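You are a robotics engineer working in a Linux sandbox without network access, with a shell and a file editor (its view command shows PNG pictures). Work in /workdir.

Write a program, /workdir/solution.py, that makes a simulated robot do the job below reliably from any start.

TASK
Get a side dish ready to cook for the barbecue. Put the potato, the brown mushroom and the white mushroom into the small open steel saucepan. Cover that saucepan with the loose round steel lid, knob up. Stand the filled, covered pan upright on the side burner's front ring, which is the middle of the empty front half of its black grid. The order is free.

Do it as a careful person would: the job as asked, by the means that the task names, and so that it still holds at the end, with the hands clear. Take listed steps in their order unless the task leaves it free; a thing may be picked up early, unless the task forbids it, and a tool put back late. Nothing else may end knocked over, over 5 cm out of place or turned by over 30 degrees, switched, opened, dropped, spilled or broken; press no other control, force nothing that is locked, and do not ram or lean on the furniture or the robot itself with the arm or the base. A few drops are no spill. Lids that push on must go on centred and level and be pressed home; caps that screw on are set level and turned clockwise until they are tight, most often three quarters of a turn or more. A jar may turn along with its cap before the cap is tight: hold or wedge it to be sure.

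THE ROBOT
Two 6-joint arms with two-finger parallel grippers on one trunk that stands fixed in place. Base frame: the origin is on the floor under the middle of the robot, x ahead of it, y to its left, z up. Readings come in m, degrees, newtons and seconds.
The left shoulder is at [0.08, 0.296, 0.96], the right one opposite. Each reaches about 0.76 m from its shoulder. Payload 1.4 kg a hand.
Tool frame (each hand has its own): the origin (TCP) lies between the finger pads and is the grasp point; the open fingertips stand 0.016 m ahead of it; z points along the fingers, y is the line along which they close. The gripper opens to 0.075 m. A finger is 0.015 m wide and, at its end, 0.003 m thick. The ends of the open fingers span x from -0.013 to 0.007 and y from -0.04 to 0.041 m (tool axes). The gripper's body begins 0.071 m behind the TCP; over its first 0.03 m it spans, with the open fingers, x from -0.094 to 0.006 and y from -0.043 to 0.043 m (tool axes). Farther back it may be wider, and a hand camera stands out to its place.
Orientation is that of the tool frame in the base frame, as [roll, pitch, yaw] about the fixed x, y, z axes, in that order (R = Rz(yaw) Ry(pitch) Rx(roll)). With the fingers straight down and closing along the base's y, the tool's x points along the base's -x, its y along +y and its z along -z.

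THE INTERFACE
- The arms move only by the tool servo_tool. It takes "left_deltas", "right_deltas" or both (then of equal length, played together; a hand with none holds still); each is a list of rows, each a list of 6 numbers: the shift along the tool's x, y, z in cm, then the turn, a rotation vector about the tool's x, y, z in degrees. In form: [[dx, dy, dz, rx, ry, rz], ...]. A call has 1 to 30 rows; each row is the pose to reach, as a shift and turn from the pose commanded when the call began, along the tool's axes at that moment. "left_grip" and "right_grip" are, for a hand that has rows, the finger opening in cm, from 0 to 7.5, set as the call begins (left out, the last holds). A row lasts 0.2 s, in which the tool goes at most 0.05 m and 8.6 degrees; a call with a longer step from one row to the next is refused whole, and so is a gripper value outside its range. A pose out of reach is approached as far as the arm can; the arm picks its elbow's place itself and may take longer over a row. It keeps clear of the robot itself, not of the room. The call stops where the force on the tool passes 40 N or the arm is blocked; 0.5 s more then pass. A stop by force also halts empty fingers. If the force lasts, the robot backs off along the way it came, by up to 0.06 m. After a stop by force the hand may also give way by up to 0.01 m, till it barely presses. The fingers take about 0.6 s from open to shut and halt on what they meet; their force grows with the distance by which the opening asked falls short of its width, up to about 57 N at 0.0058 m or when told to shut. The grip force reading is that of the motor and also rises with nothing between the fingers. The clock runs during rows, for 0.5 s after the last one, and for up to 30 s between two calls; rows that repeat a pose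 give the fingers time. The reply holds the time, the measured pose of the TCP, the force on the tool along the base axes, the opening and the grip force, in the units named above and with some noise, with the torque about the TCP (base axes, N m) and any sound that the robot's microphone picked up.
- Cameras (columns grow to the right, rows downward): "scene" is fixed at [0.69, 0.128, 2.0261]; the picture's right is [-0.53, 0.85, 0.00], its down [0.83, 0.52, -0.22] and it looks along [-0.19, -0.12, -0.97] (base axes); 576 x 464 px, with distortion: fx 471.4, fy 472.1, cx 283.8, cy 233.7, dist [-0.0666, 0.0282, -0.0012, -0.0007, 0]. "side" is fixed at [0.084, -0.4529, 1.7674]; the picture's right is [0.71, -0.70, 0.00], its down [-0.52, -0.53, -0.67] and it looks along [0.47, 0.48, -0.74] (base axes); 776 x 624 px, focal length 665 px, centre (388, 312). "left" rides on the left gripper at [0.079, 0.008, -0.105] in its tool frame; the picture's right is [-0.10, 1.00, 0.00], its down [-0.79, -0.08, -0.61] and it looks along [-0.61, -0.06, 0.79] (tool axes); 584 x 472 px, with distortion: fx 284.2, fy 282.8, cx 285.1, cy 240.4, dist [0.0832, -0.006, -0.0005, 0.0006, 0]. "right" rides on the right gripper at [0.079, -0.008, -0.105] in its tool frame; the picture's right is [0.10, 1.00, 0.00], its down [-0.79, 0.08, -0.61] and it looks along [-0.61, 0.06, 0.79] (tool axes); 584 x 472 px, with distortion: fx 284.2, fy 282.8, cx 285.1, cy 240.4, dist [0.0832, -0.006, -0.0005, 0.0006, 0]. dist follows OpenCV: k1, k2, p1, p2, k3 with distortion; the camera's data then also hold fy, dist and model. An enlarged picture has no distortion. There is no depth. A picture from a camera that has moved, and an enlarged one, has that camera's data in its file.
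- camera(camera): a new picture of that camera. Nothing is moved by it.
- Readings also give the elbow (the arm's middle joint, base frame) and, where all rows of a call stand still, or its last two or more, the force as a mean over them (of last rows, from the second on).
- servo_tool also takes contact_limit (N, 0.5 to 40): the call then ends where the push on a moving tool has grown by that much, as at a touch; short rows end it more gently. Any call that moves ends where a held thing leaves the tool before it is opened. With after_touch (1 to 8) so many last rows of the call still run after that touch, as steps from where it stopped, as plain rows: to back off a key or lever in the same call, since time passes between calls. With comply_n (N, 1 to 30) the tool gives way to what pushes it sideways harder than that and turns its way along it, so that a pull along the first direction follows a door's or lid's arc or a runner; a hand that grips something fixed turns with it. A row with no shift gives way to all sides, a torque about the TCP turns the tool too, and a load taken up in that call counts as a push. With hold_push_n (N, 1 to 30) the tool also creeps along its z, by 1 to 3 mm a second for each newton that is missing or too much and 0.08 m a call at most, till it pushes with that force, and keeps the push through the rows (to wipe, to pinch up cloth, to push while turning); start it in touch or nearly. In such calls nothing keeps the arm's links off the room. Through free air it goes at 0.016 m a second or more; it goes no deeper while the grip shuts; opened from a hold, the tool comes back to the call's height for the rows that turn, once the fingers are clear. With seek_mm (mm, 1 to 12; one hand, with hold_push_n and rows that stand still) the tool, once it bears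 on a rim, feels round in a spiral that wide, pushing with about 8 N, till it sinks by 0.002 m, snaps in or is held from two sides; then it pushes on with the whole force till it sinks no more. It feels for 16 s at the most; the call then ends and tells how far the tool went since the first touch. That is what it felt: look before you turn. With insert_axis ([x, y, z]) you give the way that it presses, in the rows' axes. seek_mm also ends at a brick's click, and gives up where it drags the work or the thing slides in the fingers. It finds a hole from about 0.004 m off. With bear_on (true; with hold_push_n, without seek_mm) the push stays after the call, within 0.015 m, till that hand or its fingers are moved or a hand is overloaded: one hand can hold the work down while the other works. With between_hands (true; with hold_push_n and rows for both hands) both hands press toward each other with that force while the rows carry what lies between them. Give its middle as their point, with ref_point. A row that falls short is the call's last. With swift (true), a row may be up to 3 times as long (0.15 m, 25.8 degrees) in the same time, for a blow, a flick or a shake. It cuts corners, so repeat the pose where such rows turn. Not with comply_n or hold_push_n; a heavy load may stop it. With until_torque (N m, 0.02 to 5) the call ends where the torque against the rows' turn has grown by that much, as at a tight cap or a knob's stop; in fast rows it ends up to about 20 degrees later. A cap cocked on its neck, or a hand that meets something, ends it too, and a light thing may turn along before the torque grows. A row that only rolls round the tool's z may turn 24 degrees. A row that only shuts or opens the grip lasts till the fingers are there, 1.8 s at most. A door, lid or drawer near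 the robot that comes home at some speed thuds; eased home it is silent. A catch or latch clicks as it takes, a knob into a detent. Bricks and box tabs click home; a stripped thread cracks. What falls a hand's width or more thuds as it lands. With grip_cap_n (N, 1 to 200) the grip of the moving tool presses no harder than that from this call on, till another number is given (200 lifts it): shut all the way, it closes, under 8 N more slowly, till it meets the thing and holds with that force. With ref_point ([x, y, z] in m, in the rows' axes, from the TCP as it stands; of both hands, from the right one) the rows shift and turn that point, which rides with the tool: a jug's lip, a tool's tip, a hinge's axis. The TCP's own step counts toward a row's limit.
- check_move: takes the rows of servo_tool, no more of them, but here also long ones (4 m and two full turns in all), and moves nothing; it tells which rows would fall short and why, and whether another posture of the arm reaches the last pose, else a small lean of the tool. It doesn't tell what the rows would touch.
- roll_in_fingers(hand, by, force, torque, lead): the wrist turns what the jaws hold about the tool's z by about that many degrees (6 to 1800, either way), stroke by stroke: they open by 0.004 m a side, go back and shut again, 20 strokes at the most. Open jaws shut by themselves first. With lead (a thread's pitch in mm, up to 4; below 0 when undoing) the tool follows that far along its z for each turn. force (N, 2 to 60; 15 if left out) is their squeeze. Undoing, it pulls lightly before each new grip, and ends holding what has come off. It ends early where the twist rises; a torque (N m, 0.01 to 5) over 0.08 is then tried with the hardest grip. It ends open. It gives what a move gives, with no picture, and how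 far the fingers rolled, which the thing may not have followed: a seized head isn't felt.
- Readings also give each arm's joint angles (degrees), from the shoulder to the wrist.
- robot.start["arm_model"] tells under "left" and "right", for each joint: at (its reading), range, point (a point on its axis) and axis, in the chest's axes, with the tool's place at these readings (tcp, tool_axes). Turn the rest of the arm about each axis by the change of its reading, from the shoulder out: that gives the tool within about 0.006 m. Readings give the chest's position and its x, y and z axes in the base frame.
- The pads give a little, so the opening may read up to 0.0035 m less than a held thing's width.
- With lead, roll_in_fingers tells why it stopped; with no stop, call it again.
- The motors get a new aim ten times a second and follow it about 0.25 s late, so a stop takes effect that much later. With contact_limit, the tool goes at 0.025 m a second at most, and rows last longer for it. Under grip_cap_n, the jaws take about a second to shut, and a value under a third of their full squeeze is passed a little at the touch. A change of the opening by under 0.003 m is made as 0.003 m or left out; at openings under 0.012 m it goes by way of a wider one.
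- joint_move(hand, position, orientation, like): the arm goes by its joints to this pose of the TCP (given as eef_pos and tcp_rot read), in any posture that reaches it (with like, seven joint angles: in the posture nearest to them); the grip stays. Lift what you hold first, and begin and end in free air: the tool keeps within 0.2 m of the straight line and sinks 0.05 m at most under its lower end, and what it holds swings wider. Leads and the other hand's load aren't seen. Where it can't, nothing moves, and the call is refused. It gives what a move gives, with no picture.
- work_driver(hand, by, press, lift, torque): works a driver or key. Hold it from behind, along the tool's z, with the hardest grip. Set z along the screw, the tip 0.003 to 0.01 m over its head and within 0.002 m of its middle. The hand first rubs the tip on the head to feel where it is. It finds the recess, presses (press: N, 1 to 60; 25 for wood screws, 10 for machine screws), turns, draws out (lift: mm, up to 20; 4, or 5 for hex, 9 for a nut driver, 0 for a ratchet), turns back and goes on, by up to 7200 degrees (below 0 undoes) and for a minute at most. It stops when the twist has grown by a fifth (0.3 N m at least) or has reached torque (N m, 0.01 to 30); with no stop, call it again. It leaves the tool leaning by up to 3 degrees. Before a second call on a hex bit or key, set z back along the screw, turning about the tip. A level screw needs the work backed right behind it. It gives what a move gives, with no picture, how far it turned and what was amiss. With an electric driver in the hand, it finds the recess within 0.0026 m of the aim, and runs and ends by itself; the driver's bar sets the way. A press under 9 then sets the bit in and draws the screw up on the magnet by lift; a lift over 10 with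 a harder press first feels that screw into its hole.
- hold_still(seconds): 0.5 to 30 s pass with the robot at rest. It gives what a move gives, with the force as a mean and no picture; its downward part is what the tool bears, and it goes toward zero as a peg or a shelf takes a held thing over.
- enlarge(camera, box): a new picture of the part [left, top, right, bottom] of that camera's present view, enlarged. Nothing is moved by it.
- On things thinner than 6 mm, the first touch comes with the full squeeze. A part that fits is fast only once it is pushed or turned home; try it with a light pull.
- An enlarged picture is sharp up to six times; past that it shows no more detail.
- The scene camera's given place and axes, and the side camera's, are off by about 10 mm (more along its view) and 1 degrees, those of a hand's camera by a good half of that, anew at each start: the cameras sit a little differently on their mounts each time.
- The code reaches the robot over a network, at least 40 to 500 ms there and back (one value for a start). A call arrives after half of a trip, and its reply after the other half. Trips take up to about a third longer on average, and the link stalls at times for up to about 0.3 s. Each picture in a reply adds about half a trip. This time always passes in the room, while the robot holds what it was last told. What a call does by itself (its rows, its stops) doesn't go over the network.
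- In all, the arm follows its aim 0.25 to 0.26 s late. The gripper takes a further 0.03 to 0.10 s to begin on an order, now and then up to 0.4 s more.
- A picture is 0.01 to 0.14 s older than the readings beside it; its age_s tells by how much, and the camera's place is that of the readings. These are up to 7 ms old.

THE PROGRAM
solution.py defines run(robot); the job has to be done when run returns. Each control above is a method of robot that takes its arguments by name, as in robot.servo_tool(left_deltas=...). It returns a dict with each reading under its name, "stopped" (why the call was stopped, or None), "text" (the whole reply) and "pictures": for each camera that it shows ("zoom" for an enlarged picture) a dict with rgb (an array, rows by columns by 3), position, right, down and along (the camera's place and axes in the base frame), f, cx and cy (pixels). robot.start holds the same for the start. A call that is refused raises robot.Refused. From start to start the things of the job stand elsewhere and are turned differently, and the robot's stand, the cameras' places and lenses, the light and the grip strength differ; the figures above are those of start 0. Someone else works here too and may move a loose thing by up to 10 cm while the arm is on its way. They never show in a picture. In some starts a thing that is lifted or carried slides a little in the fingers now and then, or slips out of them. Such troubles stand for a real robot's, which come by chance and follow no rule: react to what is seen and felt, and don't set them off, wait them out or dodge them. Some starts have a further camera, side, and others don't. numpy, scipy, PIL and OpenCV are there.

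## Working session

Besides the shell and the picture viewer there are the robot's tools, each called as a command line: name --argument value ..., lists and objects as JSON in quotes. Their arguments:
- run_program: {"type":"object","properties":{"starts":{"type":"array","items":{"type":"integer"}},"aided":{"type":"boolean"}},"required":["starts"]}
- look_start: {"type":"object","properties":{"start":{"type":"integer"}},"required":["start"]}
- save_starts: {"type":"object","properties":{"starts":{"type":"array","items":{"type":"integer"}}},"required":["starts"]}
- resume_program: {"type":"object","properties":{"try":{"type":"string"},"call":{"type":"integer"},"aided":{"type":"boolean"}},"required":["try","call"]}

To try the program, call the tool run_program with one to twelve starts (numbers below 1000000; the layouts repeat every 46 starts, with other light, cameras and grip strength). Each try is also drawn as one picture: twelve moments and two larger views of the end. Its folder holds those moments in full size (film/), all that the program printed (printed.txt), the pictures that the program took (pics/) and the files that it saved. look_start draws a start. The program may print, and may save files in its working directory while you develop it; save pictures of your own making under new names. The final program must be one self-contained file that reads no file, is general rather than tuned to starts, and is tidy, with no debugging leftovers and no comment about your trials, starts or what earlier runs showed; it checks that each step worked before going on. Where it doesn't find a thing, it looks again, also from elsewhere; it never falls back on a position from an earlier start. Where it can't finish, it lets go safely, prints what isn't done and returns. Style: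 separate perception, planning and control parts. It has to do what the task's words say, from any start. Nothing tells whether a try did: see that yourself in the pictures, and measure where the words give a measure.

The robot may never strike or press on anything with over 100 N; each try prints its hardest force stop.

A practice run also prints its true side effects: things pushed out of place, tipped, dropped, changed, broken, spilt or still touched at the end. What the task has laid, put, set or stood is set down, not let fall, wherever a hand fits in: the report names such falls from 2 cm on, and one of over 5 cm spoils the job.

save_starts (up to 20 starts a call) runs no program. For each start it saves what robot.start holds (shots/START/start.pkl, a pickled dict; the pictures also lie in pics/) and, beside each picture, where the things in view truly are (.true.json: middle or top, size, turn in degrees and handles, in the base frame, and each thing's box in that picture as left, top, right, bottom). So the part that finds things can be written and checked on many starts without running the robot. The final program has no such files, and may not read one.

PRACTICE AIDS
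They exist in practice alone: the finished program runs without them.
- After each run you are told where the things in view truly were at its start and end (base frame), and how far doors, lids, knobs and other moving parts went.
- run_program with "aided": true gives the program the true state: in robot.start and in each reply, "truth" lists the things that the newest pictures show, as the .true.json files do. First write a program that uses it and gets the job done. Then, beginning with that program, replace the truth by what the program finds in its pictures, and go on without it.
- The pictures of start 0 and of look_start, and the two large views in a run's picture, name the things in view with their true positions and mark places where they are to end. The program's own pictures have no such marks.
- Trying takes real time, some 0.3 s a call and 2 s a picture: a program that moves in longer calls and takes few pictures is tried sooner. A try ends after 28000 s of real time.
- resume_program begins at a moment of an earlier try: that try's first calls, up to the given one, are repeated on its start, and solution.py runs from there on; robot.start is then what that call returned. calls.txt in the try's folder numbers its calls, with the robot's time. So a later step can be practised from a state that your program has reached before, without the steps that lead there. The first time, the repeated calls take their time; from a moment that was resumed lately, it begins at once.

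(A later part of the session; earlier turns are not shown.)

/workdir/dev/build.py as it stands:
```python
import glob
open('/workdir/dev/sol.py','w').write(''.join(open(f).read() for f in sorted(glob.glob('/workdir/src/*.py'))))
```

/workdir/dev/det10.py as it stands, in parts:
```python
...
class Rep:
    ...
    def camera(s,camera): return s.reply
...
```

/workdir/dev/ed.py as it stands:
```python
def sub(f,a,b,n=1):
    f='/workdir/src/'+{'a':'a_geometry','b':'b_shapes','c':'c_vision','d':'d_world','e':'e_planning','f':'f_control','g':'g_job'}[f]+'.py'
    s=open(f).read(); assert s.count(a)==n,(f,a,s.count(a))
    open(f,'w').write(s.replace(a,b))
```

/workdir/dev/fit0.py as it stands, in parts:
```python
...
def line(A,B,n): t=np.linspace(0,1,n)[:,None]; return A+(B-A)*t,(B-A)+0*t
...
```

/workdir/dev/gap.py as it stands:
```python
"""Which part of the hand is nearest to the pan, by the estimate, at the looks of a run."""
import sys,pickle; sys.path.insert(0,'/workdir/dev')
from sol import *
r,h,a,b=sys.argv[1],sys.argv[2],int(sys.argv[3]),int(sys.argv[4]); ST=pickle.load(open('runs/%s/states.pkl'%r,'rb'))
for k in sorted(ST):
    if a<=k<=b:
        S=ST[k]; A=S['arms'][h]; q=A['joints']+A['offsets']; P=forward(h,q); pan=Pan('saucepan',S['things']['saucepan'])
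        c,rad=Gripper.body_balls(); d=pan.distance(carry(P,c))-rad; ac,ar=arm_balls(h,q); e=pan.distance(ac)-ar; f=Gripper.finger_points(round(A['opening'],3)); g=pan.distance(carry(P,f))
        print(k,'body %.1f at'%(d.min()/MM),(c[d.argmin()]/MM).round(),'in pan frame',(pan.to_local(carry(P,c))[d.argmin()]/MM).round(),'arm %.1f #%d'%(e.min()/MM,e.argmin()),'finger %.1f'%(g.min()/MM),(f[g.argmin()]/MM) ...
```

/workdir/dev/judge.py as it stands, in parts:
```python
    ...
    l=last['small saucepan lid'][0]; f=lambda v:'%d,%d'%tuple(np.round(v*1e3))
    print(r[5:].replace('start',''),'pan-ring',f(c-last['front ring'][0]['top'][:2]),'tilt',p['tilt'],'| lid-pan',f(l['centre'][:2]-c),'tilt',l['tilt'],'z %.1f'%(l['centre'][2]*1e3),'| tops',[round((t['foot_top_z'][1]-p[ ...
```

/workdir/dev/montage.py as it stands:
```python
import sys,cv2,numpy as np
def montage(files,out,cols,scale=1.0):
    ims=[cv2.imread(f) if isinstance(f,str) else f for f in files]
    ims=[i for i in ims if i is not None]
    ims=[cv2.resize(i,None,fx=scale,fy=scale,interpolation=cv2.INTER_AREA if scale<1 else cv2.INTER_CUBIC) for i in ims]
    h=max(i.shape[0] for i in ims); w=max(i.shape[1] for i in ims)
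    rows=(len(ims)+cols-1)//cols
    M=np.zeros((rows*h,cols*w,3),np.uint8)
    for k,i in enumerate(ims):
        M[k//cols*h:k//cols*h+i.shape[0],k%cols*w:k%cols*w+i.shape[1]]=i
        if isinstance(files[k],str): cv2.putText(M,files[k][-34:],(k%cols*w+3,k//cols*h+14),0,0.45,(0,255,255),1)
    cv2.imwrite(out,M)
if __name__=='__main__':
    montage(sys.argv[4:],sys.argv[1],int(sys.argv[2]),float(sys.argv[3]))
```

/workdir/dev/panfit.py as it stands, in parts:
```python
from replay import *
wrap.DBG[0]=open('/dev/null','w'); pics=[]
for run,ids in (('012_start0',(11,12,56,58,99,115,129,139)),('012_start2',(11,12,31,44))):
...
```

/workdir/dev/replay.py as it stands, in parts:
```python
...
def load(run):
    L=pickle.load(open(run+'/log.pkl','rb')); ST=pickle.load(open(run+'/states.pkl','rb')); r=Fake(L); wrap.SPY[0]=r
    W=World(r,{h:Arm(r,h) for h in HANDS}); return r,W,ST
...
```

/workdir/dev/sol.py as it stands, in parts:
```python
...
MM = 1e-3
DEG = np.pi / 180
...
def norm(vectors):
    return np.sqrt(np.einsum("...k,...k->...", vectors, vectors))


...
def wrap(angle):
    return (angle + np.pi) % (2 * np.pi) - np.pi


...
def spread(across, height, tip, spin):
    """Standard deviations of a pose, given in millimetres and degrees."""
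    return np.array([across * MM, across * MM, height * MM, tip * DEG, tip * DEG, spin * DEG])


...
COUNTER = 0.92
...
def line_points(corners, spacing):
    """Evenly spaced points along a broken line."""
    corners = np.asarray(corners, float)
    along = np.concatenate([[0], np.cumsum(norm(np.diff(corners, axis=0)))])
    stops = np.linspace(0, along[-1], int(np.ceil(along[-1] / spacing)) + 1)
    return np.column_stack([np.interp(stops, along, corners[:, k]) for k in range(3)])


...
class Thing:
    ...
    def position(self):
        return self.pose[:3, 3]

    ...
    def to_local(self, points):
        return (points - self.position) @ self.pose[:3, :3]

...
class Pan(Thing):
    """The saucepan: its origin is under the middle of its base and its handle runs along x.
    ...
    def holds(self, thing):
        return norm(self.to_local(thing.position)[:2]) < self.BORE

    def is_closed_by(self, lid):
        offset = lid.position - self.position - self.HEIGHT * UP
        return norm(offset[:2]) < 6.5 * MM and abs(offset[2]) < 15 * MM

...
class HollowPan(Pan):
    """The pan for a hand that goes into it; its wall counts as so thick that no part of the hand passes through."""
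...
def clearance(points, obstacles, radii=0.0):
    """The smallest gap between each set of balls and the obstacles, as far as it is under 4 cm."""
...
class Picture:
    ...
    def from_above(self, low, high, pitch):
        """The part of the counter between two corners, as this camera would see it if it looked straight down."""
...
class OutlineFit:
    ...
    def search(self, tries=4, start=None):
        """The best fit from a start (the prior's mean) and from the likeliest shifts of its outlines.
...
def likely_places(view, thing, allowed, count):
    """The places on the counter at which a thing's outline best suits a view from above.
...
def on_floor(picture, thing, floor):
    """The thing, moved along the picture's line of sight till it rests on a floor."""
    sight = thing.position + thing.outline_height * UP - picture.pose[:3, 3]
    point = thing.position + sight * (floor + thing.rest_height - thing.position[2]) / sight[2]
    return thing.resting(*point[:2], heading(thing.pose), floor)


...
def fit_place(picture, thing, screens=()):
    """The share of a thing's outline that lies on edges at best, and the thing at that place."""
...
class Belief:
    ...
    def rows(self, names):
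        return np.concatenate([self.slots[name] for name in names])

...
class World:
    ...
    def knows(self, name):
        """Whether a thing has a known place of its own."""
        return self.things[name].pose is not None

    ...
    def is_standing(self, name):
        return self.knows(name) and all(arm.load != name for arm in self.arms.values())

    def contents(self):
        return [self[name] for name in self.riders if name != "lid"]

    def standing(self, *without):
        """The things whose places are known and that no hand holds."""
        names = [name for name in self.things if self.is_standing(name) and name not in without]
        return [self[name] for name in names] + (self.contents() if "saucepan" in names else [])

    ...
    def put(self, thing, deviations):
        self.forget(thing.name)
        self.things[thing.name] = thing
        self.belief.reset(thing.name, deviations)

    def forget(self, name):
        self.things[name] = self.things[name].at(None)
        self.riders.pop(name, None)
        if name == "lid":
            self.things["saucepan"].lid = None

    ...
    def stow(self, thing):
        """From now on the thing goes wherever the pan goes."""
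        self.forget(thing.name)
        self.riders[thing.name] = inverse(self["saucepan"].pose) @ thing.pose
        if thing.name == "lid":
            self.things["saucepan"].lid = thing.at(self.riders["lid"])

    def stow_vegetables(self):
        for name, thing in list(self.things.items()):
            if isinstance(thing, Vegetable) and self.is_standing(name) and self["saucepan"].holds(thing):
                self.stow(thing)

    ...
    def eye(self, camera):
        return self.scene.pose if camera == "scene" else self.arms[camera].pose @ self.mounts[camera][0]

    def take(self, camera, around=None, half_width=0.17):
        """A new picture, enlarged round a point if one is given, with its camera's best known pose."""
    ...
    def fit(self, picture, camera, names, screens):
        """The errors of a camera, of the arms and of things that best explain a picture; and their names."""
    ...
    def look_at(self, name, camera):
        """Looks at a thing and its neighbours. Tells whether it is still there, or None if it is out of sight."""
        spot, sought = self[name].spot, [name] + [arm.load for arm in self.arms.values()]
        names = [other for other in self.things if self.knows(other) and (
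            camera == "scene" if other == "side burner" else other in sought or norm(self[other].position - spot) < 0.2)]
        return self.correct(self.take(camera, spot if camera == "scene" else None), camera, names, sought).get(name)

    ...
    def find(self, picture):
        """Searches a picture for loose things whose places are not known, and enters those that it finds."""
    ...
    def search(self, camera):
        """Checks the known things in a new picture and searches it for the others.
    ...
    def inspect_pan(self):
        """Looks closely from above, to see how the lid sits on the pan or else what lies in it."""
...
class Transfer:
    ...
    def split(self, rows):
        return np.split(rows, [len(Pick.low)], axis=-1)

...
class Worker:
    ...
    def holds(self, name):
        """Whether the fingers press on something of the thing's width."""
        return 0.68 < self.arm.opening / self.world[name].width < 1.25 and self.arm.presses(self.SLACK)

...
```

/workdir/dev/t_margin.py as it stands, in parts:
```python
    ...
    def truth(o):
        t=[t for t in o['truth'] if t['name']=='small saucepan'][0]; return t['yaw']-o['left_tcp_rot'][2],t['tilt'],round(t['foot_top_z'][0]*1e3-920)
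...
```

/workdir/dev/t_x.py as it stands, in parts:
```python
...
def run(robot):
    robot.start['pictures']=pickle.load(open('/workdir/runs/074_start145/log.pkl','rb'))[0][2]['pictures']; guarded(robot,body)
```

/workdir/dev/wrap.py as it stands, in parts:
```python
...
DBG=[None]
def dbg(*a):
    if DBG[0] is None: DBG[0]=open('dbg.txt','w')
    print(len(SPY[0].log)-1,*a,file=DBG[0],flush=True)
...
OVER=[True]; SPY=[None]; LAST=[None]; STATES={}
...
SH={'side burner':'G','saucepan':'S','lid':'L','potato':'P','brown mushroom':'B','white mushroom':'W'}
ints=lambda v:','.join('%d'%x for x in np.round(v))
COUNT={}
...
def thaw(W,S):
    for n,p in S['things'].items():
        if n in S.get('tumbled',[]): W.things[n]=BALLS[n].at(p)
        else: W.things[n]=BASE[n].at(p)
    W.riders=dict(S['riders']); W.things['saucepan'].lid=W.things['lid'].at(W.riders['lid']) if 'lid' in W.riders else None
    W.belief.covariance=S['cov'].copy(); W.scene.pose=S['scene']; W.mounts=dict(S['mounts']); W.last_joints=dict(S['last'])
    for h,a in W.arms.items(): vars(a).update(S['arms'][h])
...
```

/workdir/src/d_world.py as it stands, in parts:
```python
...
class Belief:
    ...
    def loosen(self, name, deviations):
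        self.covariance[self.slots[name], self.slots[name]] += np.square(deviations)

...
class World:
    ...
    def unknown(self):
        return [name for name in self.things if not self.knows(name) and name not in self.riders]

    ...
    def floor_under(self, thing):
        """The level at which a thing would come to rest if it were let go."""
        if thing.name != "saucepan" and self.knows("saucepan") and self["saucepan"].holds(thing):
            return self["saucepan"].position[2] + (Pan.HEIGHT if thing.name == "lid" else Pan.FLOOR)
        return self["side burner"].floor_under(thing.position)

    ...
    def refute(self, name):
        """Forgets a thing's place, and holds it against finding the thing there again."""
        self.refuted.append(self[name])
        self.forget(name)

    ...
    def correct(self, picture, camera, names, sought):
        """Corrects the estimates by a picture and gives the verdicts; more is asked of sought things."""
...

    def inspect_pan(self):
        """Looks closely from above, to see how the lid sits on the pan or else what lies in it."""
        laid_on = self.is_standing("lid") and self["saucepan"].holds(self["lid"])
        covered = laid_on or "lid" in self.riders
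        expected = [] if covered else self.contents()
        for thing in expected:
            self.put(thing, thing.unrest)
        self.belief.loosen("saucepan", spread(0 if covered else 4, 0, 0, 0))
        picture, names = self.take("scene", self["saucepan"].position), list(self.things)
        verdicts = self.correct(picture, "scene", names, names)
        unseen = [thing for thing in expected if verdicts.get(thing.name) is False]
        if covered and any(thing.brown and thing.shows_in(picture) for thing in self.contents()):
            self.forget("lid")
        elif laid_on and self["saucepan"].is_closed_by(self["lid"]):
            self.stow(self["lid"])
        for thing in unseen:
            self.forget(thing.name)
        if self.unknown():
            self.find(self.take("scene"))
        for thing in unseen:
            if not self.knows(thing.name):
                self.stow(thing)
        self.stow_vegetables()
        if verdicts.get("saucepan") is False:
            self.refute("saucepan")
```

```bash
cd /workdir && grep -n -A22 "def is_closed_by" dev/sol_v056.py; for r in 054_start11 055_start11 057_start58; do echo $r; grep -B2 "SURVEY est" runs/$r/dbg.txt | grep look | sed -n 3,10p | cut -c1-160; done; ls -d runs/0[2-5]*_start* | tr '\n' ' '
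```

```text
465:    def is_closed_by(self, lid):
466-        offset = lid.position - self.position - self.HEIGHT * UP
467-        return norm(offset[:2]) < 6.5 * MM and abs(offset[2]) < 15 * MM
468-
469-    def local_distance(self, points):
470-        parts = [self.body_distance(norm(points[..., :2]), points[..., 2])]
471-        parts += [segment_distance(points, *self.HANDLE[k:k + 2]) - self.HANDLE_WIDTH / 2 for k in (0, 1)]
472-        return np.minimum.reduce(parts + ([self.lid.distance(points)] if self.lid else []))
473-
474-    def body_distance(self, radius, height):
475-        return box_distance(radius - self.RIM, height - self.HEIGHT)
476-
477-
478-class HollowPan(Pan):
479-    """The pan for a hand that goes into it; its wall counts as so thick that no part of the hand passes through."""
480-
481-    def body_distance(self, radius, height):
482-        wall = box_distance(np.maximum(self.BORE - radius, radius - self.RIM - 0.014), height - self.HEIGHT)
483-        return np.minimum(wall, box_distance(radius - self.WALL, height - self.FLOOR))
484-
485-
486-class Burner(Thing):
487-    """The side burner in its counter: the origin is the middle of the grid's top and x runs to its back."""
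054_start11
52   look s G86/160(0,0,0) S68/104(0,0,0) L59/85(-1,-1,0) P87/48(-6,-3,-1) B71/48(1,0,0) W79/48(0,0,0) 
53   look s S56/91(0,0,0) P76/40(-1,0,0) B96/48(-1,0,0) W92/48(0,0,0) 
95   look s G86/160(0,0,0) S60/104(-1,0,0) L59/86(-1,-1,0) B68/48(0,0,0) W79/48(0,0,0) 
96   look s S62/91(-1,-1,0) B95/48(0,0,0) W84/48(0,0,0) 
149   look s G85/160(0,0,0) S64/104(0,1,0) L59/86(0,-1,0) W78/48(0,0,0) 
150   look s S63/91(0,-1,0) W82/48(0,0,0) 
184   look s G86/160(0,0,0) S63/104(1,0,0) L58/86(0,0,0) 
185   look s S67/91(1,2,0) 
055_start11
54   look s G85/160(0,0,1) S71/104(1,3,1) L58/85(-1,-1,0) B69/48(0,0,0) W79/48(0,0,0) 
55   look s S60/91(2,0,2) B96/48(0,-1,1) W82/48(0,0,1) 
98   look s G86/160(0,0,0) S76/104(0,1,0) L57/85(0,0,0) W76/48(-1,0,0) 
99   look s S63/91(1,-1,0) W80/48(0,0,0) 
150   look s G86/160(0,0,0) S65/104(-1,-1,0) L57/85(0,0,0) 
151   look s S64/91(1,1,0) 
196   look s L94/86(0,0,0) 
196   look s S76/27(0,1,0) 
057_start58
30   look s S27/84(0,0,0) WEAK S
30   look s S20/83(0,0,0) WEAK S
45   look s S33/91(0,0,0) WEAK S
45   look s S21/84(0,0,0) WEAK S
66   look s S42/90(0,0,0) WEAK S
66   look s S20/84(0,0,0) WEAK S
85   look s S36/90(0,0,0) WEAK S
85   look s S24/84(0,0,0) WEAK S
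runs/020_start1 runs/021_start1 runs/022_start0 runs/023_start1 runs/024_start0 runs/025_start0 runs/026_start0 runs/027_start0 runs/028_start0 runs/029_start0 runs/030_start0 runs/031_start1 runs/032_start1 runs/033_start23 runs/034_start23 runs/035_start23 runs/036_start23 runs/037_start1 runs/038_start1 runs/039_start1 runs/040_start1 runs/041_start1 runs/042_start1 runs/043_start1 runs/044_start1 runs/045_start1 runs/046_start0 runs/047_start1 runs/048_start1 runs/049_start1 runs/049_start22 runs/049_start23 runs/049_start35 runs/050_start1 runs/051_start1 runs/052_start1 runs/053_start1 runs/054_start11 runs/054_start13 runs/054_start2 runs/054_start25 runs/054_start26 runs/054_start32 runs/054_start34 runs/054_start6 runs/055_start11 runs/055_start13 runs/055_start14 runs/055_start19 runs/055_start25 runs/055_start26 runs/055_start3 runs/055_start5 runs/056_start0 runs/056_start10 runs/056_start4 runs/056_start7 runs/056_start8 runs/056_start9 runs/057_start58 runs/057_start61 runs/057_start62 runs/057_start63 runs/057_start64 runs/057_start66 runs/057_start67 runs/057_start70 runs/057_start73 runs/057_start74 runs/057_start75 runs/057_start76 runs/058_start67 runs/059_start67 
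```

```bash
cd /workdir && cat dev/replay.py | head -50; cat dev/util.py | head -40; cat dev/ed.py; sed -n 1,120p src/a_geometry.py
```

```text
"""Offline replay of recorded looks: replay.py run [neg]"""
from wrap import *
import wrap,os
class Fake:
    def __init__(s,L): s.L=L; s.start=L[0][2]; s.i=0; s.log=L
    def camera(s,**k): return s.L[s.i][2]
    enlarge=camera
def load(run):
    L=pickle.load(open(run+'/log.pkl','rb')); ST=pickle.load(open(run+'/states.pkl','rb')); r=Fake(L); wrap.SPY[0]=r
    W=World(r,{h:Arm(r,h) for h in HANDS}); return r,W,ST
def at(r,W,ST,i):
    r.i=i; r.log=r.L[:i+1]; thaw(W,ST[i]); n,k,o=r.L[i]; cam=k['camera']
    return cam,W.take(cam,np.array([.5,0,.95]) if n=='enlarge' else None)
if __name__=='__main__':
    run=os.path.abspath(sys.argv[1]); r,W,ST=load(run); os.makedirs('/tmp/replay',exist_ok=True); os.chdir('/tmp/replay'); wrap.DBG[0]=sys.stdout
    for i in (map(int,sys.argv[2:]) if sys.argv[2:] else ST):
        cam,pic=at(r,W,ST,i)
        if W.knows('saucepan'): W.correct(pic,cam,list(W.things)[cam!='scene':],list(W.things))
import sys,pickle; sys.path.insert(0,'/workdir/dev')
from sol import *
from montage import montage
np.set_printoptions(precision=2,suppress=True,linewidth=170)
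U6=np.r_[[MM]*3,[DEG]*3]
def rd(d,h):
    T=shift(*d[h+'_eef_pos']); T[:3,:3]=Rotation.from_euler('xyz',d[h+'_tcp_rot'],degrees=True).as_matrix(); return T
def true_things(T):
    W=make_things(); out={}; ms=[t for t in T if t['name']=='mushroom']
    for t in T:
        n=t['name']
        if n=='potato': out[n]=W[n].resting(*t['centre'][:2],t['yaw']*DEG)
        if n=='small saucepan lid': out['lid']=W['lid'].resting(*t['centre'][:2])
        if n=='small saucepan':
            y=t['yaw']*DEG; out['saucepan']=W['saucepan'].resting(t['centre'][0]-.093*np.cos(y),t['centre'][1]-.093*np.sin(y),y)
        if n=='front ring':
            y=(t['yaw']+90)*DEG; c=t['top']-turn('z',y)[:3,:3]@[-.1747,-.010,0]; out['side burner']=W['side burner'].resting(*c[:2],y)
    ms.sort(key=lambda t:t['centre'][0])
    for t,n in zip(ms,['brown mushroom','white mushroom']): out[n]=W[n].resting(*t['centre'][:2])
    return out
def dots(pic,px,gamma=1.0,col=(0,255,0),im=None):
    if im is None: im=(255*(pic.rgb[...,::-1]/255.)**gamma).astype(np.uint8).copy()
    for u in px:
        if np.abs(u).max()<3000: cv2.circle(im,(int(round(u[0])),int(round(u[1]))),1,col,-1)
    return im
def sub(f,a,b,n=1):
    f='/workdir/src/'+{'a':'a_geometry','b':'b_shapes','c':'c_vision','d':'d_world','e':'e_planning','f':'f_control','g':'g_job'}[f]+'.py'
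    s=open(f).read(); assert s.count(a)==n,(f,a,s.count(a))
    open(f,'w').write(s.replace(a,b))
"""Fill a saucepan with a potato and two mushrooms, cover it, and stand it on the side burner.

The file has five parts: geometry, shapes, perception, planning and control; the job is at the end.
Lengths are in metres, angles in radians, and a pose is a 4 x 4 matrix in the robot's base frame.
"""
import contextlib
import copy
import functools
import itertools

import cv2
import numpy as np
from scipy.spatial.transform import Rotation

MM = 1e-3
DEG = np.pi / 180
UP = np.array([0.0, 0.0, 1.0])
HANDS = ("left", "right")


class Trouble(Exception):
    """A step could not be done."""


class Contact(Trouble):
    """An arm has met something."""


# ----------------------------------------------------------------------------------------------
# Geometry and kinematics
# ----------------------------------------------------------------------------------------------

def norm(vectors):
    return np.sqrt(np.einsum("...k,...k->...", vectors, vectors))


def unit(vectors):
    return vectors / (norm(vectors)[..., None] + 1e-12)


def wrap(angle):
    return (angle + np.pi) % (2 * np.pi) - np.pi


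def resampled(rows, stops):
    """Rows at fractional indices."""
    return np.column_stack([np.interp(stops, np.arange(len(rows)), column) for column in rows.T])


def shift(x, y, z):
    """Pose(s) that only translate."""
    offsets = np.stack(np.broadcast_arrays(x, y, z), axis=-1)
    pose = np.zeros(offsets.shape[:-1] + (4, 4)) + np.eye(4)
    pose[..., :3, 3] = offsets
    return pose


def turn(axis, angle):
    """Pose(s) that only rotate about "x", "y" or "z"."""
    i, j = {"x": (1, 2), "y": (2, 0), "z": (0, 1)}[axis]
    pose = np.zeros(np.shape(angle) + (4, 4)) + np.eye(4)
    pose[..., i, i] = pose[..., j, j] = np.cos(angle)
    pose[..., j, i] = np.sin(angle)
    pose[..., i, j] = -np.sin(angle)
    return pose


def inverse(pose):
    return np.linalg.inv(pose)


def carry(pose, points):
    """Points (n, 3) as moved by one pose or by a stack of poses."""
    return points @ np.swapaxes(pose[..., :3, :3], -1, -2) + pose[..., None, :3, 3]


def nudged(pose, change):
    """The pose shifted by change[:3] and turned about its own origin by change[3:], in base axes."""
    result = pose.copy()
    result[:3, 3] += change[:3]
    result[:3, :3] = Rotation.from_rotvec(change[3:]).as_matrix() @ pose[:3, :3]
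    return result


def slipped(grip, change):
    """A thing's pose in a hand, turned about the point between the fingers and shifted."""
    return nudged(np.eye(4), change) @ grip


def spread(across, height, tip, spin):
    """Standard deviations of a pose, given in millimetres and degrees."""
    return np.array([across * MM, across * MM, height * MM, tip * DEG, tip * DEG, spin * DEG])


def change_between(start, end):
    """The change with which nudged() leads from start to end."""
    rotation = Rotation.from_matrix(end[:3, :3] @ start[:3, :3].T).as_rotvec()
    return np.concatenate([end[:3, 3] - start[:3, 3], rotation])


def gap_between(start, end):
    """How far two poses are apart; a turn counts by what it moves at a hand's length."""
    change = change_between(start, end)
    return max(norm(change[:3]), 0.1 * norm(change[3:]))


def between(start, end, fractions):
    """Poses on the straight way from start to end, for one pair or for stacks; fractions is the first axis."""
    rotation = Rotation.from_matrix(end[..., :3, :3] @ np.swapaxes(start[..., :3, :3], -1, -2)).as_rotvec()
    poses = []
    for fraction in fractions:
        pose = start + fraction * (end - start)
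        pose[..., :3, :3] = Rotation.from_rotvec(fraction * rotation).as_matrix() @ start[..., :3, :3]
        poses.append(pose)
    return np.array(poses)


def raised(pose, height):
    return shift(0, 0, height) @ pose
```

```bash
cd /workdir && cp dev/sol.py dev/sol_v077.py && PYTHONPATH=dev python3 - <<'E'
from ed import sub
sub('b','''    def shows_in(self, picture):
        """Whether a picture has''','''    def screen(self, eye):
        """The shape that hides other things from an eye."""
        return self

    def shows_in(self, picture):
        """Whether a picture has''')
sub('b','''    def overlaps(self, other):
        return other.overlaps(self)
''','''    def screen(self, eye):
        return HollowPan(self.name, self.pose) if self.lid is None and self.to_local(eye)[2] > 0.6 else self

    def overlaps(self, other):
        return other.overlaps(self)
''')
sub('c','''        outlines = []
        for thing in placed:''','''        screens = [other.screen(np.zeros(3)) for other in placed + self.screens if not isinstance(other, Burner)]
        outlines = []
        for thing in placed:''')
sub('c','''            for other in placed + self.screens:
                if other is not thing and not isinstance(other, Burner):
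                    free &= clearance(sight, [other]) > 1.5 * MM
            outlines.append(rows[free])''','''            free &= clearance(sight, [other for other in screens if other.name != thing.name]) > 1.5 * MM
            outlines.append(rows[free])''')
sub('b','''        """Points along the edges of both fingers."""''','''        """Points along the edges and on the outer faces of both fingers."""''')
sub('b','''        finger = np.vstack([line_points(cls.FRONT_RIDGE, 9 * MM), line_points(outer_back[:6], 16 * MM), pad])''',
'''        face = [line_points([[cls.FRONT_RIDGE[0, 0], *back[1:]], back], 22 * MM)[1:-1] for back in outer_back[[2, 3, 5, 6]]]
        finger = np.vstack([line_points(cls.FRONT_RIDGE, 9 * MM), line_points(outer_back[:6], 16 * MM), pad, *face])''')
E
python3 dev/build.py; python3 dev/gap.py 077_start169 right 114 122;  python3 dev/gap.py 077_start169 right 157 163; python3 dev/gap.py 077_start162 right 110 122
cat > dev/inpan.py <<'E'
"""Offline: inspect_pan on logged pictures, chained through a run; errors of the contents against the truth."""
import sys,os; sys.path.insert(0,'/workdir/dev')
from replay import *
wrap.OVER[0]=True
def pan_truth(T):
    p=[t for t in T if t['name']=='small saucepan'][0]; y=p['yaw']*DEG; c=np.array(p['centre'])-.093*np.array([np.cos(y),np.sin(y),0]); c[2]=p['foot_top_z'][0]; return c
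for run in sys.argv[1:]:
    run=os.path.abspath(run); r,W,ST=load(run); here=os.getcwd(); out='/tmp/inpan/'+os.path.basename(run); os.makedirs(out,exist_ok=True)
    calls=[int(l.split()[0]) for l in open(run+'/dbg.txt') if 'SURVEY est' in l]; os.chdir(out); wrap.DBG[0]=open('dbg.txt','w'); wrap.COUNT.clear(); seen=set()
    for k in calls:
        if r.L[k][0]!='enlarge' or k-1 not in ST: continue
        thaw(W,ST[k-1]); r.log=r.L[:k+1]
        key=(len(W.riders),W.knows('saucepan') and W['saucepan'].position[2]>.94)
        if not W.riders or 'lid' in W.riders or key in seen or not W.knows('saucepan'): continue
        seen.add(key)
        r.camera=lambda **a:r.L[k-1][2]; r.enlarge=lambda **a:r.L[k][2]
        W.search('scene')
        if not W.is_standing('saucepan') or W['saucepan'].holds(W['lid']): continue
        names=list(W.riders); before={n:W[n].position-W['saucepan'].position for n in names}; t0=time.process_time()
        W.inspect_pan(); T=r.L[k][2]['truth']; c=pan_truth(T); line=[]
        for n in names:
            ts=[np.array(t['centre'])-c for t in T if t['name']==n.split()[-1]]
            e=lambda p:min((p-t for t in ts),key=lambda d:norm(d[:2]))/MM
            d=e(W[n].position-W['saucepan'].position) if W.knows('saucepan') else np.zeros(3)
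            line.append('%s %d>%d z%+d%s'%(SH[n],norm(e(before[n])[:2]),norm(d[:2]),d[2],'' if n in W.riders else ' OUT'))
        wrap.DBG[0].flush(); log=[l.strip() for l in open('dbg.txt') if l.startswith('%d '%k)]
        print(os.path.basename(run).replace('start',''),k,' | '.join(line),'%.0fs'%(time.process_time()-t0),'WEAK' if any('WEAK' in l for l in log[1:]) else '','FIND' if any('cand' in l for l in log) else '',flush=True)
    os.chdir(here)
E
OMP_NUM_THREADS=1 python3 dev/inpan.py runs/077_start1[3-5]* > /tmp/a.txt 2>&1 & OMP_NUM_THREADS=1 python3 dev/inpan.py runs/077_start1[67]* > /tmp/b.txt 2>&1; wait; cat /tmp/a.txt /tmp/b.txt
```

```text
114 body 33.2 at [-35. -39. -64.] in pan frame [ 46. -99. 106.] arm 60.8 #13 finger 10.1 [-42. -49. -24.]
115 body 33.8 at [-35. -39. -64.] in pan frame [  46. -100.  106.] arm 60.4 #13 finger 11.2 [-42. -49. -24.]
117 body 16.2 at [-35. -39. -64.] in pan frame [ 15. -93.  98.] arm 44.1 #12 finger 1.0 [-33. -59. -50.]
122 body 13.1 at [-35. -39. -64.] in pan frame [-16. -91.  94.] arm 8.7 #12 finger 1.3 [-33. -58. -50.]
157 body 40.6 at [-35. -39. -64.] in pan frame [ 65. -98. 105.] arm 74.6 #13 finger 19.0 [-42. -47. -24.]
158 body 39.2 at [-35. -39. -64.] in pan frame [ 63. -97. 107.] arm 74.5 #13 finger 17.8 [-42. -47. -24.]
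161 body 26.1 at [-35. -39. -64.] in pan frame [ 35. -99.  99.] arm 55.9 #13 finger 10.7 [-53. -51. -33.]
163 body 17.5 at [-35. -39. -64.] in pan frame [  4. -98.  91.] arm 26.0 #12 finger 6.5 [-33. -57. -50.]
121 body 17.4 at [  0. -39. -64.] in pan frame [ -5. -98.  77.] arm 9.8 #12 finger 14.9 [  6. -46. -46.]
077_139 44 P 5>2 z+0 1s  
077_139 90 P 6>2 z+0 | B 2>6 z+22 1s  
077_139 149 P 6>2 z+0 | B 3>6 z+22 | W 8>7 z+28 1s  
077_140 52 P 3>2 z-2 1s  
077_140 95 P 3>2 z-1 | W 19>8 z+26 1s  
077_140 147 P 4>2 z-1 | W 16>10 z+25 | B 4>10 z+25 2s WEAK 
077_140 188 P 3>2 z+0 | B 4>18 z+24 | W 16>18 z+25 1s  
077_150 50 P 8>1 z+0 1s  
077_150 98 P 8>1 z+0 | B 1>6 z+21 1s  
077_150 148 P 7>0 z+0 | B 1>6 z+21 | W 13>5 z+27 1s  
077_150 190 P 7>2 z+1 | B 2>7 z+21 | W 13>8 z+26 2s WEAK 
077_157 95 P 14>2 z+0 1s  
077_157 145 P 12>2 z+0 | W 18>0 z+30 3s WEAK 
077_157 194 P 13>2 z-1 | W 19>2 z+30 | B 9>0 z+26 1s  
077_157 238 P 15>2 z-1 | B 8>8 z+27 | W 19>10 z+29 1s  
077_159 61 P 7>1 z+0 1s  
077_159 115 P 9>1 z+0 | B 4>7 z+28 1s  
077_159 161 P 11>1 z+0 | B 4>7 z+28 | W 6>4 z+23 1s  
077_159 201 P 13>2 z+0 | B 7>10 z+27 | W 4>8 z+24 1s WEAK 
077_162 49 P 1>3 z+0 1s  
077_162 95 P 2>3 z+0 | B 25>14 z+23 2s WEAK 
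077_162 145 P 1>1 z+0 | B 18>18 z+23 | W 8>4 z+12 2s WEAK FIND
077_162 186 P 3>1 z-1 | B 19>4 z+23 | W 7>4 z+12 2s WEAK 
077_164 54 P 17>1 z-2 1s  
077_164 101 P 15>0 z-3 | W 24>6 z+29 1s  
077_164 148 P 15>1 z+0 | W 14>8 z+30 | B 9>6 z+24 1s  
077_164 190 P 15>1 z-1 | B 8>12 z+24 | W 12>15 z+30 2s WEAK 
077_165 52 P 4>2 z-1 1s  
077_165 98 P 6>0 z+0 | B 8>3 z+32 1s  
077_165 149 P 6>2 z+0 | B 3>3 z+32 | W 7>1 z+27 1s  
077_165 191 P 7>2 z+0 | B 3>9 z+31 | W 7>6 z+27 1s  
077_167 58 P 7>3 z-2 1s  
077_167 103 P 9>2 z-1 | B 2>3 z+27 1s  
077_167 148 P 9>3 z-1 | B 2>3 z+27 | W 11>3 z+26 1s  
077_167 190 P 7>3 z+0 | B 0>10 z+26 | W 6>8 z+27 1s  
077_168 61 P 13>1 z+0 1s  
077_168 111 P 13>2 z+0 | B 6>6 z+28 1s  
077_168 167 P 13>2 z+0 | B 14>10 z+31 | W 19>3 z+29 1s  
077_168 209 P 12>1 z-1 | B 14>8 z+31 | W 14>1 z+30 2s WEAK 
077_169 56 P 4>2 z+0 1s  
077_169 105 P 5>2 z+0 | B 25>7 z+27 1s WEAK 
077_169 193 P 15>1 z+0 | B 18>10 z+26 | W 12>5 z-13 1s  
077_169 235 P 15>3 z-1 | B 19>8 z+25 | W 12>7 z-12 2s WEAK 
077_170 57 P 3>0 z-1 1s  
077_170 111 P 0>1 z-1 | B 39>40 z+22 2s WEAK 
077_170 159 P 0>1 z-1 | B 37>37 z+22 | W 15>3 z-4 2s WEAK 
```

```bash
cd /tmp/inpan && l(){ ls $1/look_$2*.jpg | tail -1; }; python3 /workdir/dev/montage.py /tmp/m.png 3 1 $(l 077_start170 111) $(l 077_start170 159) $(l 077_start162 095) $(l 077_start140 188) $(l 077_start169 193) $(l 077_start164 190); grep -h "^111" 077_start170/dbg.txt
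```

```text
111   look s G91/160(0,0,0) S83/104(0,0,0) L78/85(0,0,0) W95/48(0,0,0) 
111   look s S81/98(0,0,0) L98/12(0,0,0) P86/43(0,0,0) B13/43(0,0,0) W98/48(0,0,0) WEAK B
111   look s S82/98(-1,0,0) L98/12(0,0,0) P85/44(1,1,-1) W98/48(0,0,0) 
111   look s B36/48(0,0,0) WEAK B
111   look s B13/41(0,0,0) WEAK B
```

View /tmp/m.png

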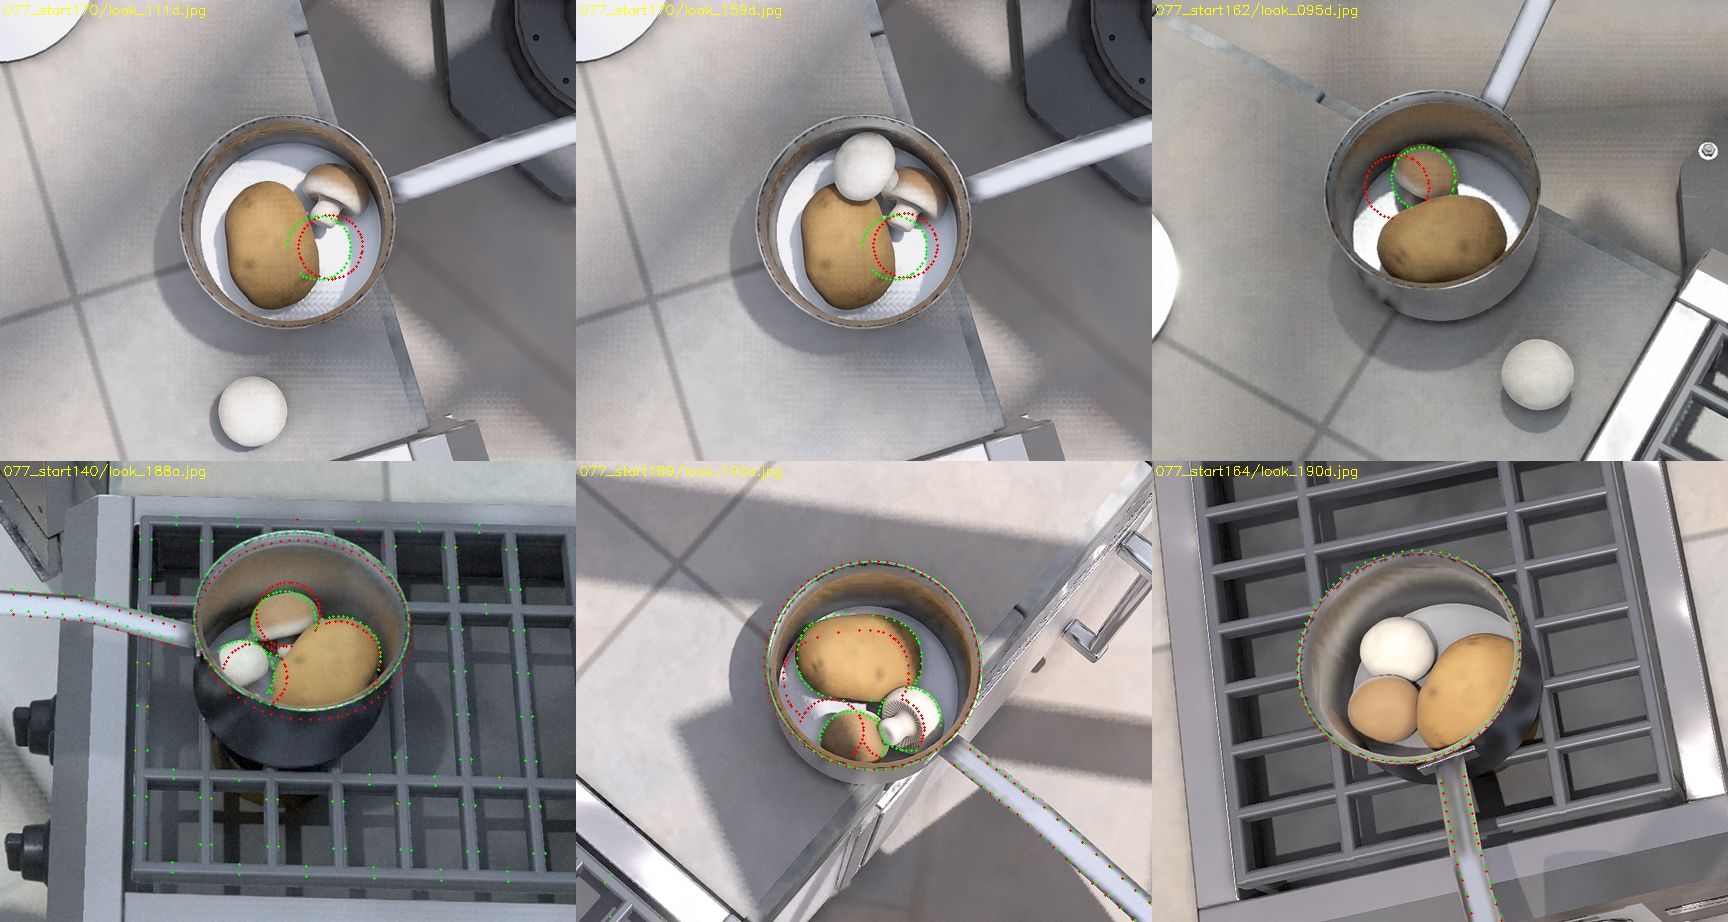

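```bash
cd /workdir && PYTHONPATH=dev python3 - <<'E'
from ed import sub
sub('c','''def at_front_end(picture, burner):''','''def likeliest_in_pan(picture, thing, pan, others):
    """A vegetable at the place beside the others that suits it best."""
    view = picture.from_above(pan.position[:2] - 0.12, pan.position[:2] + 0.12, 1.5 * MM)
    floor = pan.position[2] + Pan.FLOOR

    def allowed(place):
        return not any(on_floor(picture, place, floor).overlaps(other) for other in (pan, *others))

    fits = [fit_place(picture, on_floor(picture, place, floor), [pan, *others])
            for place in likely_places(view, thing, lambda place: pan.holds(place) and allowed(place), 4)]
    return max(fits, key=lambda fit: fit[0], default=(0, thing))[1]


def sunk_in_pan(picture, thing, pan, others):
    """A vegetable as low along the line of sight as the pan's floor and the others let it lie."""
    for floor in pan.position[2] + np.arange(Pan.FLOOR, 0.06, 2 * MM):
        place = on_floor(picture, thing, floor)
        if clearance(place.position[None], others) > 0.7 * place.rest_height:
            break
    return place


def at_front_end(picture, burner):''')
sub('d','''        for thing in unseen:
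            if not self.knows(thing.name):
                self.stow(thing)
        self.stow_vegetables()
''','''        pan = self["saucepan"]
        for thing in expected:
            if not self.knows(thing.name):
                others = [other for other in self.standing("saucepan") if pan.holds(other)] + self.contents()
                self.put(likeliest_in_pan(picture, thing, pan, others), thing.unrest)
            if pan.holds(self[thing.name]):
                self.stow(sunk_in_pan(picture, self[thing.name], pan, self.contents()))
        self.stow_vegetables()
''')
E
python3 dev/build.py; OMP_NUM_THREADS=1 python3 dev/inpan.py runs/077_start1[3-5]* runs/074_* runs/070_start1* > /tmp/a.txt 2>&1 & OMP_NUM_THREADS=1 python3 dev/inpan.py runs/077_start1[67]* runs/076_* runs/070_start[2-9]* > /tmp/b.txt 2>&1; wait; cat /tmp/a.txt /tmp/b.txt > /tmp/c.txt; wc -l /tmp/c.txt; python3 - <<'E'
import re,numpy as np
E={'P':[],'B':[],'W':[]}
for l in open('/tmp/c.txt'):
    ms=re.findall(r'([PBW]) (\d+)>(\d+) z([+-]\d+)( OUT)?',l)
    if not ms: print(l[:200].rstrip())
    for n,a,b,z,o in ms: E[n].append((int(a),int(b),abs(int(z))))
    if any(int(m[2])>13 or m[4] or abs(int(m[3]))>15 for m in ms): print(l.rstrip())
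for n in E: print(n,len(E[n]),np.percentile(E[n],[50,90,100],axis=0).T.tolist())
E
```

```text
188 /tmp/c.txt
074_100 161 P 4>1 z+0 | B 6>3 z-2 | W 11>14 z+1 1s
074_145 92 P 3>0 z+0 | B 5>4 z+23 1s
074_6 97 P 8>1 z+0 | W 7>18 z+39 1s
074_6 181 P 10>2 z+0 | B 3>8 z+16 | W 7>3 z+1 2s WEAK
074_61 147 P 10>3 z+0 | B 5>1 z+1 | W 7>8 z-20 1s
077_168 209 P 12>1 z+0 | B 14>9 z+21 | W 14>5 z+1 2s WEAK
076_145 101 P 3>0 z+0 | W 0>4 z+25 1s
076_145 156 P 4>0 z+0 | W 1>4 z+25 | B 12>1 z-8 2s WEAK
076_155 96 P 1>1 z+0 | B 8>11 z+27 1s
076_155 141 P 4>3 z+0 | B 8>12 z+27 | W 13>2 z+1 1s
076_161 199 P 15>2 z+0 | B 12>2 z-2 | W 16>33 z+39 3s WEAK
070_47 104 P 4>2 z+0 | B 5>6 z+29 1s
070_47 155 P 4>2 z+0 | B 4>6 z+29 | W 12>5 z+0 1s
070_6 92 P 7>6 z+0 | B 8>1 z-18 1s
070_6 139 P 5>4 z-1 | B 26>24 z+0 | W 10>4 z-25 2s WEAK
070_6 180 P 6>2 z+0 | B 32>35 z+0 | W 9>13 z-24 3s WEAK
P 188 [[6.0, 13.0, 20.0], [1.0, 3.0, 6.0], [0.0, 0.0, 3.0]]
B 129 [[7.0, 17.200000000000003, 39.0], [2.0, 5.0, 35.0], [1.0, 8.600000000000009, 29.0]]
W 103 [[9.0, 16.0, 24.0], [3.0, 7.799999999999997, 33.0], [1.0, 10.799999999999997, 39.0]]
```

```bash
cd /workdir && PYTHONPATH=dev python3 - <<'E'
from ed import sub
sub('c','> 0.7 * place.rest_height','> 0.5 * place.rest_height')
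E
python3 dev/build.py; cat > dev/phantom.py <<'E'
"""Offline: vegetables that lie in the pan are forgotten and sought in the whole picture."""
import sys,os; sys.path.insert(0,'/workdir/dev')
from replay import *
wrap.OVER[0]=False; n=0
for run in sys.argv[1:]:
    try: r,W,ST=load(run)
    except Exception: continue
    calls=[int(l.split()[0]) for l in open(run+'/dbg.txt') if 'SURVEY est' in l]; wrap.DBG[0]=open('/dev/null','w'); seen=set()
    for k in calls:
        if r.L[k][0]!='enlarge' or k-1 not in ST: continue
        try: thaw(W,ST[k-1])
        except Exception: continue
        r.log=r.L[:k+1]; key=(len(W.riders),W.knows('saucepan') and W['saucepan'].position[2]>.94)
        if len(W.riders)<2 or 'lid' in W.riders or key in seen or not W.knows('saucepan'): continue
        seen.add(key); r.camera=lambda **a:r.L[k-1][2]
        W.search('scene')
        if not W.is_standing('saucepan'): continue
        names=list(W.riders)
        for m in names: W.forget(m)
        W.find(W.take('scene')); n+=1
        out=[(SH[m],ints(W[m].position/MM)) for m in names if W.knows(m) and not W['saucepan'].holds(W[m])]
        if out: print(run,k,out,flush=True)
print('tests',n)
E
OMP_NUM_THREADS=1 timeout 560 python3 dev/phantom.py runs/077_* runs/070_* > /tmp/a.txt 2>&1 & OMP_NUM_THREADS=1 timeout 560 python3 dev/phantom.py runs/074_* runs/076_*  > /tmp/b.txt 2>&1; wait; cat /tmp/a.txt /tmp/b.txt
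```

```text
tests 68
runs/074_start61 188 [('W', '398,285,942')]
runs/074_start74 186 [('W', '477,232,970')]
runs/076_start149 250 [('W', '464,286,942')]
tests 72
```

```bash
cd /workdir && cat > /tmp/ph.py <<'E'
import sys,os; sys.path.insert(0,'/workdir/dev')
from replay import *
os.makedirs('/tmp/ph',exist_ok=True); out=[]
for run,k in (('074_start61',188),('074_start74',186),('076_start149',250)):
    r,W,ST=load('/workdir/runs/'+run); os.chdir('/tmp/ph'); wrap.DBG[0]=sys.stdout; thaw(W,ST[k-1]); r.log=r.L[:k+1]; r.camera=lambda **a:r.L[k-1][2]; r.enlarge=lambda **a:r.L[k][2]
    W.search('scene'); W.forget('white mushroom'); W.find(W.take('scene')); print(W.look_at('white mushroom','scene'))
    out.append(sorted(f for f in os.listdir('.') if f.startswith('look_%d'%k))[-1])
montage
os.system('python3 /workdir/dev/montage.py /tmp/m.png 3 1 '+' '.join(out))
E
python3 /tmp/ph.py
```

```text
188   look s G79/113(0,0,0) S57/104(-1,0,0) L78/85(0,0,0) 
188    cand W 0.65 398,285,942 y0
188    cand W 0.46 363,443,942 y0
188    cand W 0.37 571,223,970 y0
188   look s G72/97(0,0,0) S56/84(-1,-1,0) W76/15(0,-2,0) 
None
186   look s G80/119(0,0,0) S71/92(-1,1,0) L75/86(0,0,0) 
186    cand W 0.63 459,308,970 y0
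186    cand W 0.70 477,232,970 y0
186    cand W 0.62 519,243,970 y0
186   look s G63/98(0,0,0) S65/93(0,-1,0) W66/39(9,-6,0) 
True
250   look s G83/109(0,0,0) S66/104(2,2,0) L78/86(0,0,0) 
250    cand W 0.56 464,286,942 y0
250   look s G80/94(0,0,0) S63/96(-2,0,0) W56/26(-1,1,0) 
True
```

View /tmp/m.png

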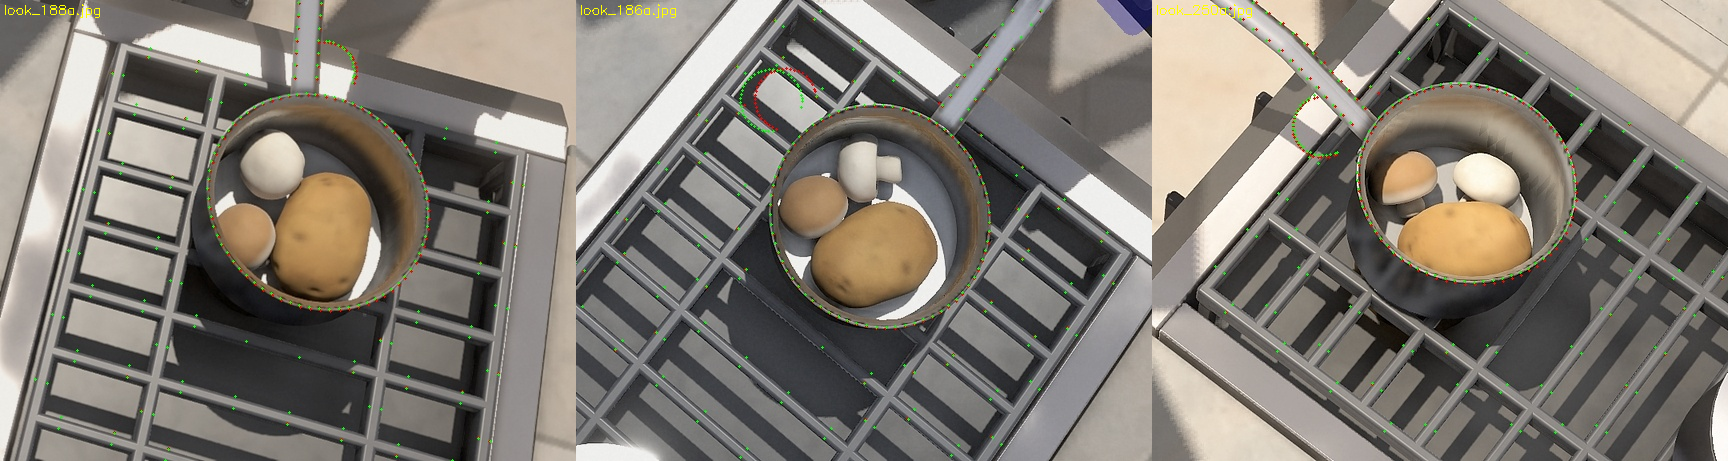

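```bash
cd /workdir && python3 - <<'E'
s=open('src/d_world.py').read()
i=s.index('    def inspect_pan(self):')
s=s[:i]+'''    def inspect_pan(self):
        """Looks closely from above, to see how the lid sits on the pan, or what lies in it while it is being filled."""
        laid_on = self.is_standing("lid") and self["saucepan"].holds(self["lid"])
        covered = laid_on or "lid" in self.riders
        expected = [] if covered or self.floor_under(self["saucepan"]) > COUNTER else self.contents()
        for thing in expected:
            self.put(thing, thing.unrest)
        self.belief.loosen("saucepan", spread(0 if covered else 4, 0, 0, 0))
        picture, names = self.take("scene", self["saucepan"].position), list(self.things)
        verdicts = self.correct(picture, "scene", names, names)
        if covered and any(thing.brown and thing.shows_in(picture) for thing in self.contents()):
            self.forget("lid")
        elif laid_on and self["saucepan"].is_closed_by(self["lid"]):
            self.stow(self["lid"])
        for thing in expected:
            if verdicts.get(thing.name) is False:
                self.forget(thing.name)
        if self.unknown():
            self.find(self.take("scene"))
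        self.stow_again(expected, picture)
        if verdicts.get("saucepan") is False:
            self.refute("saucepan")

    def stow_again(self, vegetables, picture):
        """Enters vegetables as the pan's contents, but for those that were found elsewhere."""
        pan = self["saucepan"]
        for thing in vegetables:
            if not self.knows(thing.name):
                others = [other for other in self.standing("saucepan") if pan.holds(other)] + self.contents()
                self.put(likeliest_in_pan(picture, thing, pan, others), thing.unrest)
            if pan.holds(self[thing.name]):
                self.stow(sunk_in_pan(picture, self[thing.name], pan, self.contents()))
        self.stow_vegetables()
'''
open('src/d_world.py','w').write(s)
E
python3 dev/build.py
OMP_NUM_THREADS=1 python3 dev/inpan.py runs/077_start1[3-5]* runs/074_* runs/070_start1* > /tmp/a.txt 2>&1 & OMP_NUM_THREADS=1 python3 dev/inpan.py runs/077_start1[67]* runs/076_* runs/070_start[2-9]* > /tmp/b.txt 2>&1; wait; cat /tmp/a.txt /tmp/b.txt > /tmp/c.txt; python3 - <<'E'
import re,numpy as np
for l in open('/tmp/c.txt'):
    ms=re.findall(r'([PBW]) (\d+)>(\d+) z([+-]\d+)( OUT)?',l)
    if not ms: print(l[:200].rstrip())
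    if all(m[1]==m[2] for m in ms) and len(ms)==3: continue
    if any(int(m[2])>13 or m[4] or abs(int(m[3]))>15 for m in ms) and (len(ms)<3 or 'FIND' in l): print(l.rstrip())
E
grep -c FIND /tmp/c.txt
```

```text
074_6 97 P 8>1 z+0 | W 7>15 z+29 1s
077_170 159 P 0>1 z+0 | B 37>2 z-2 | W 15>6 z-33 3s WEAK FIND
070_6 92 P 7>6 z+0 | B 8>1 z-18 1s
3
```

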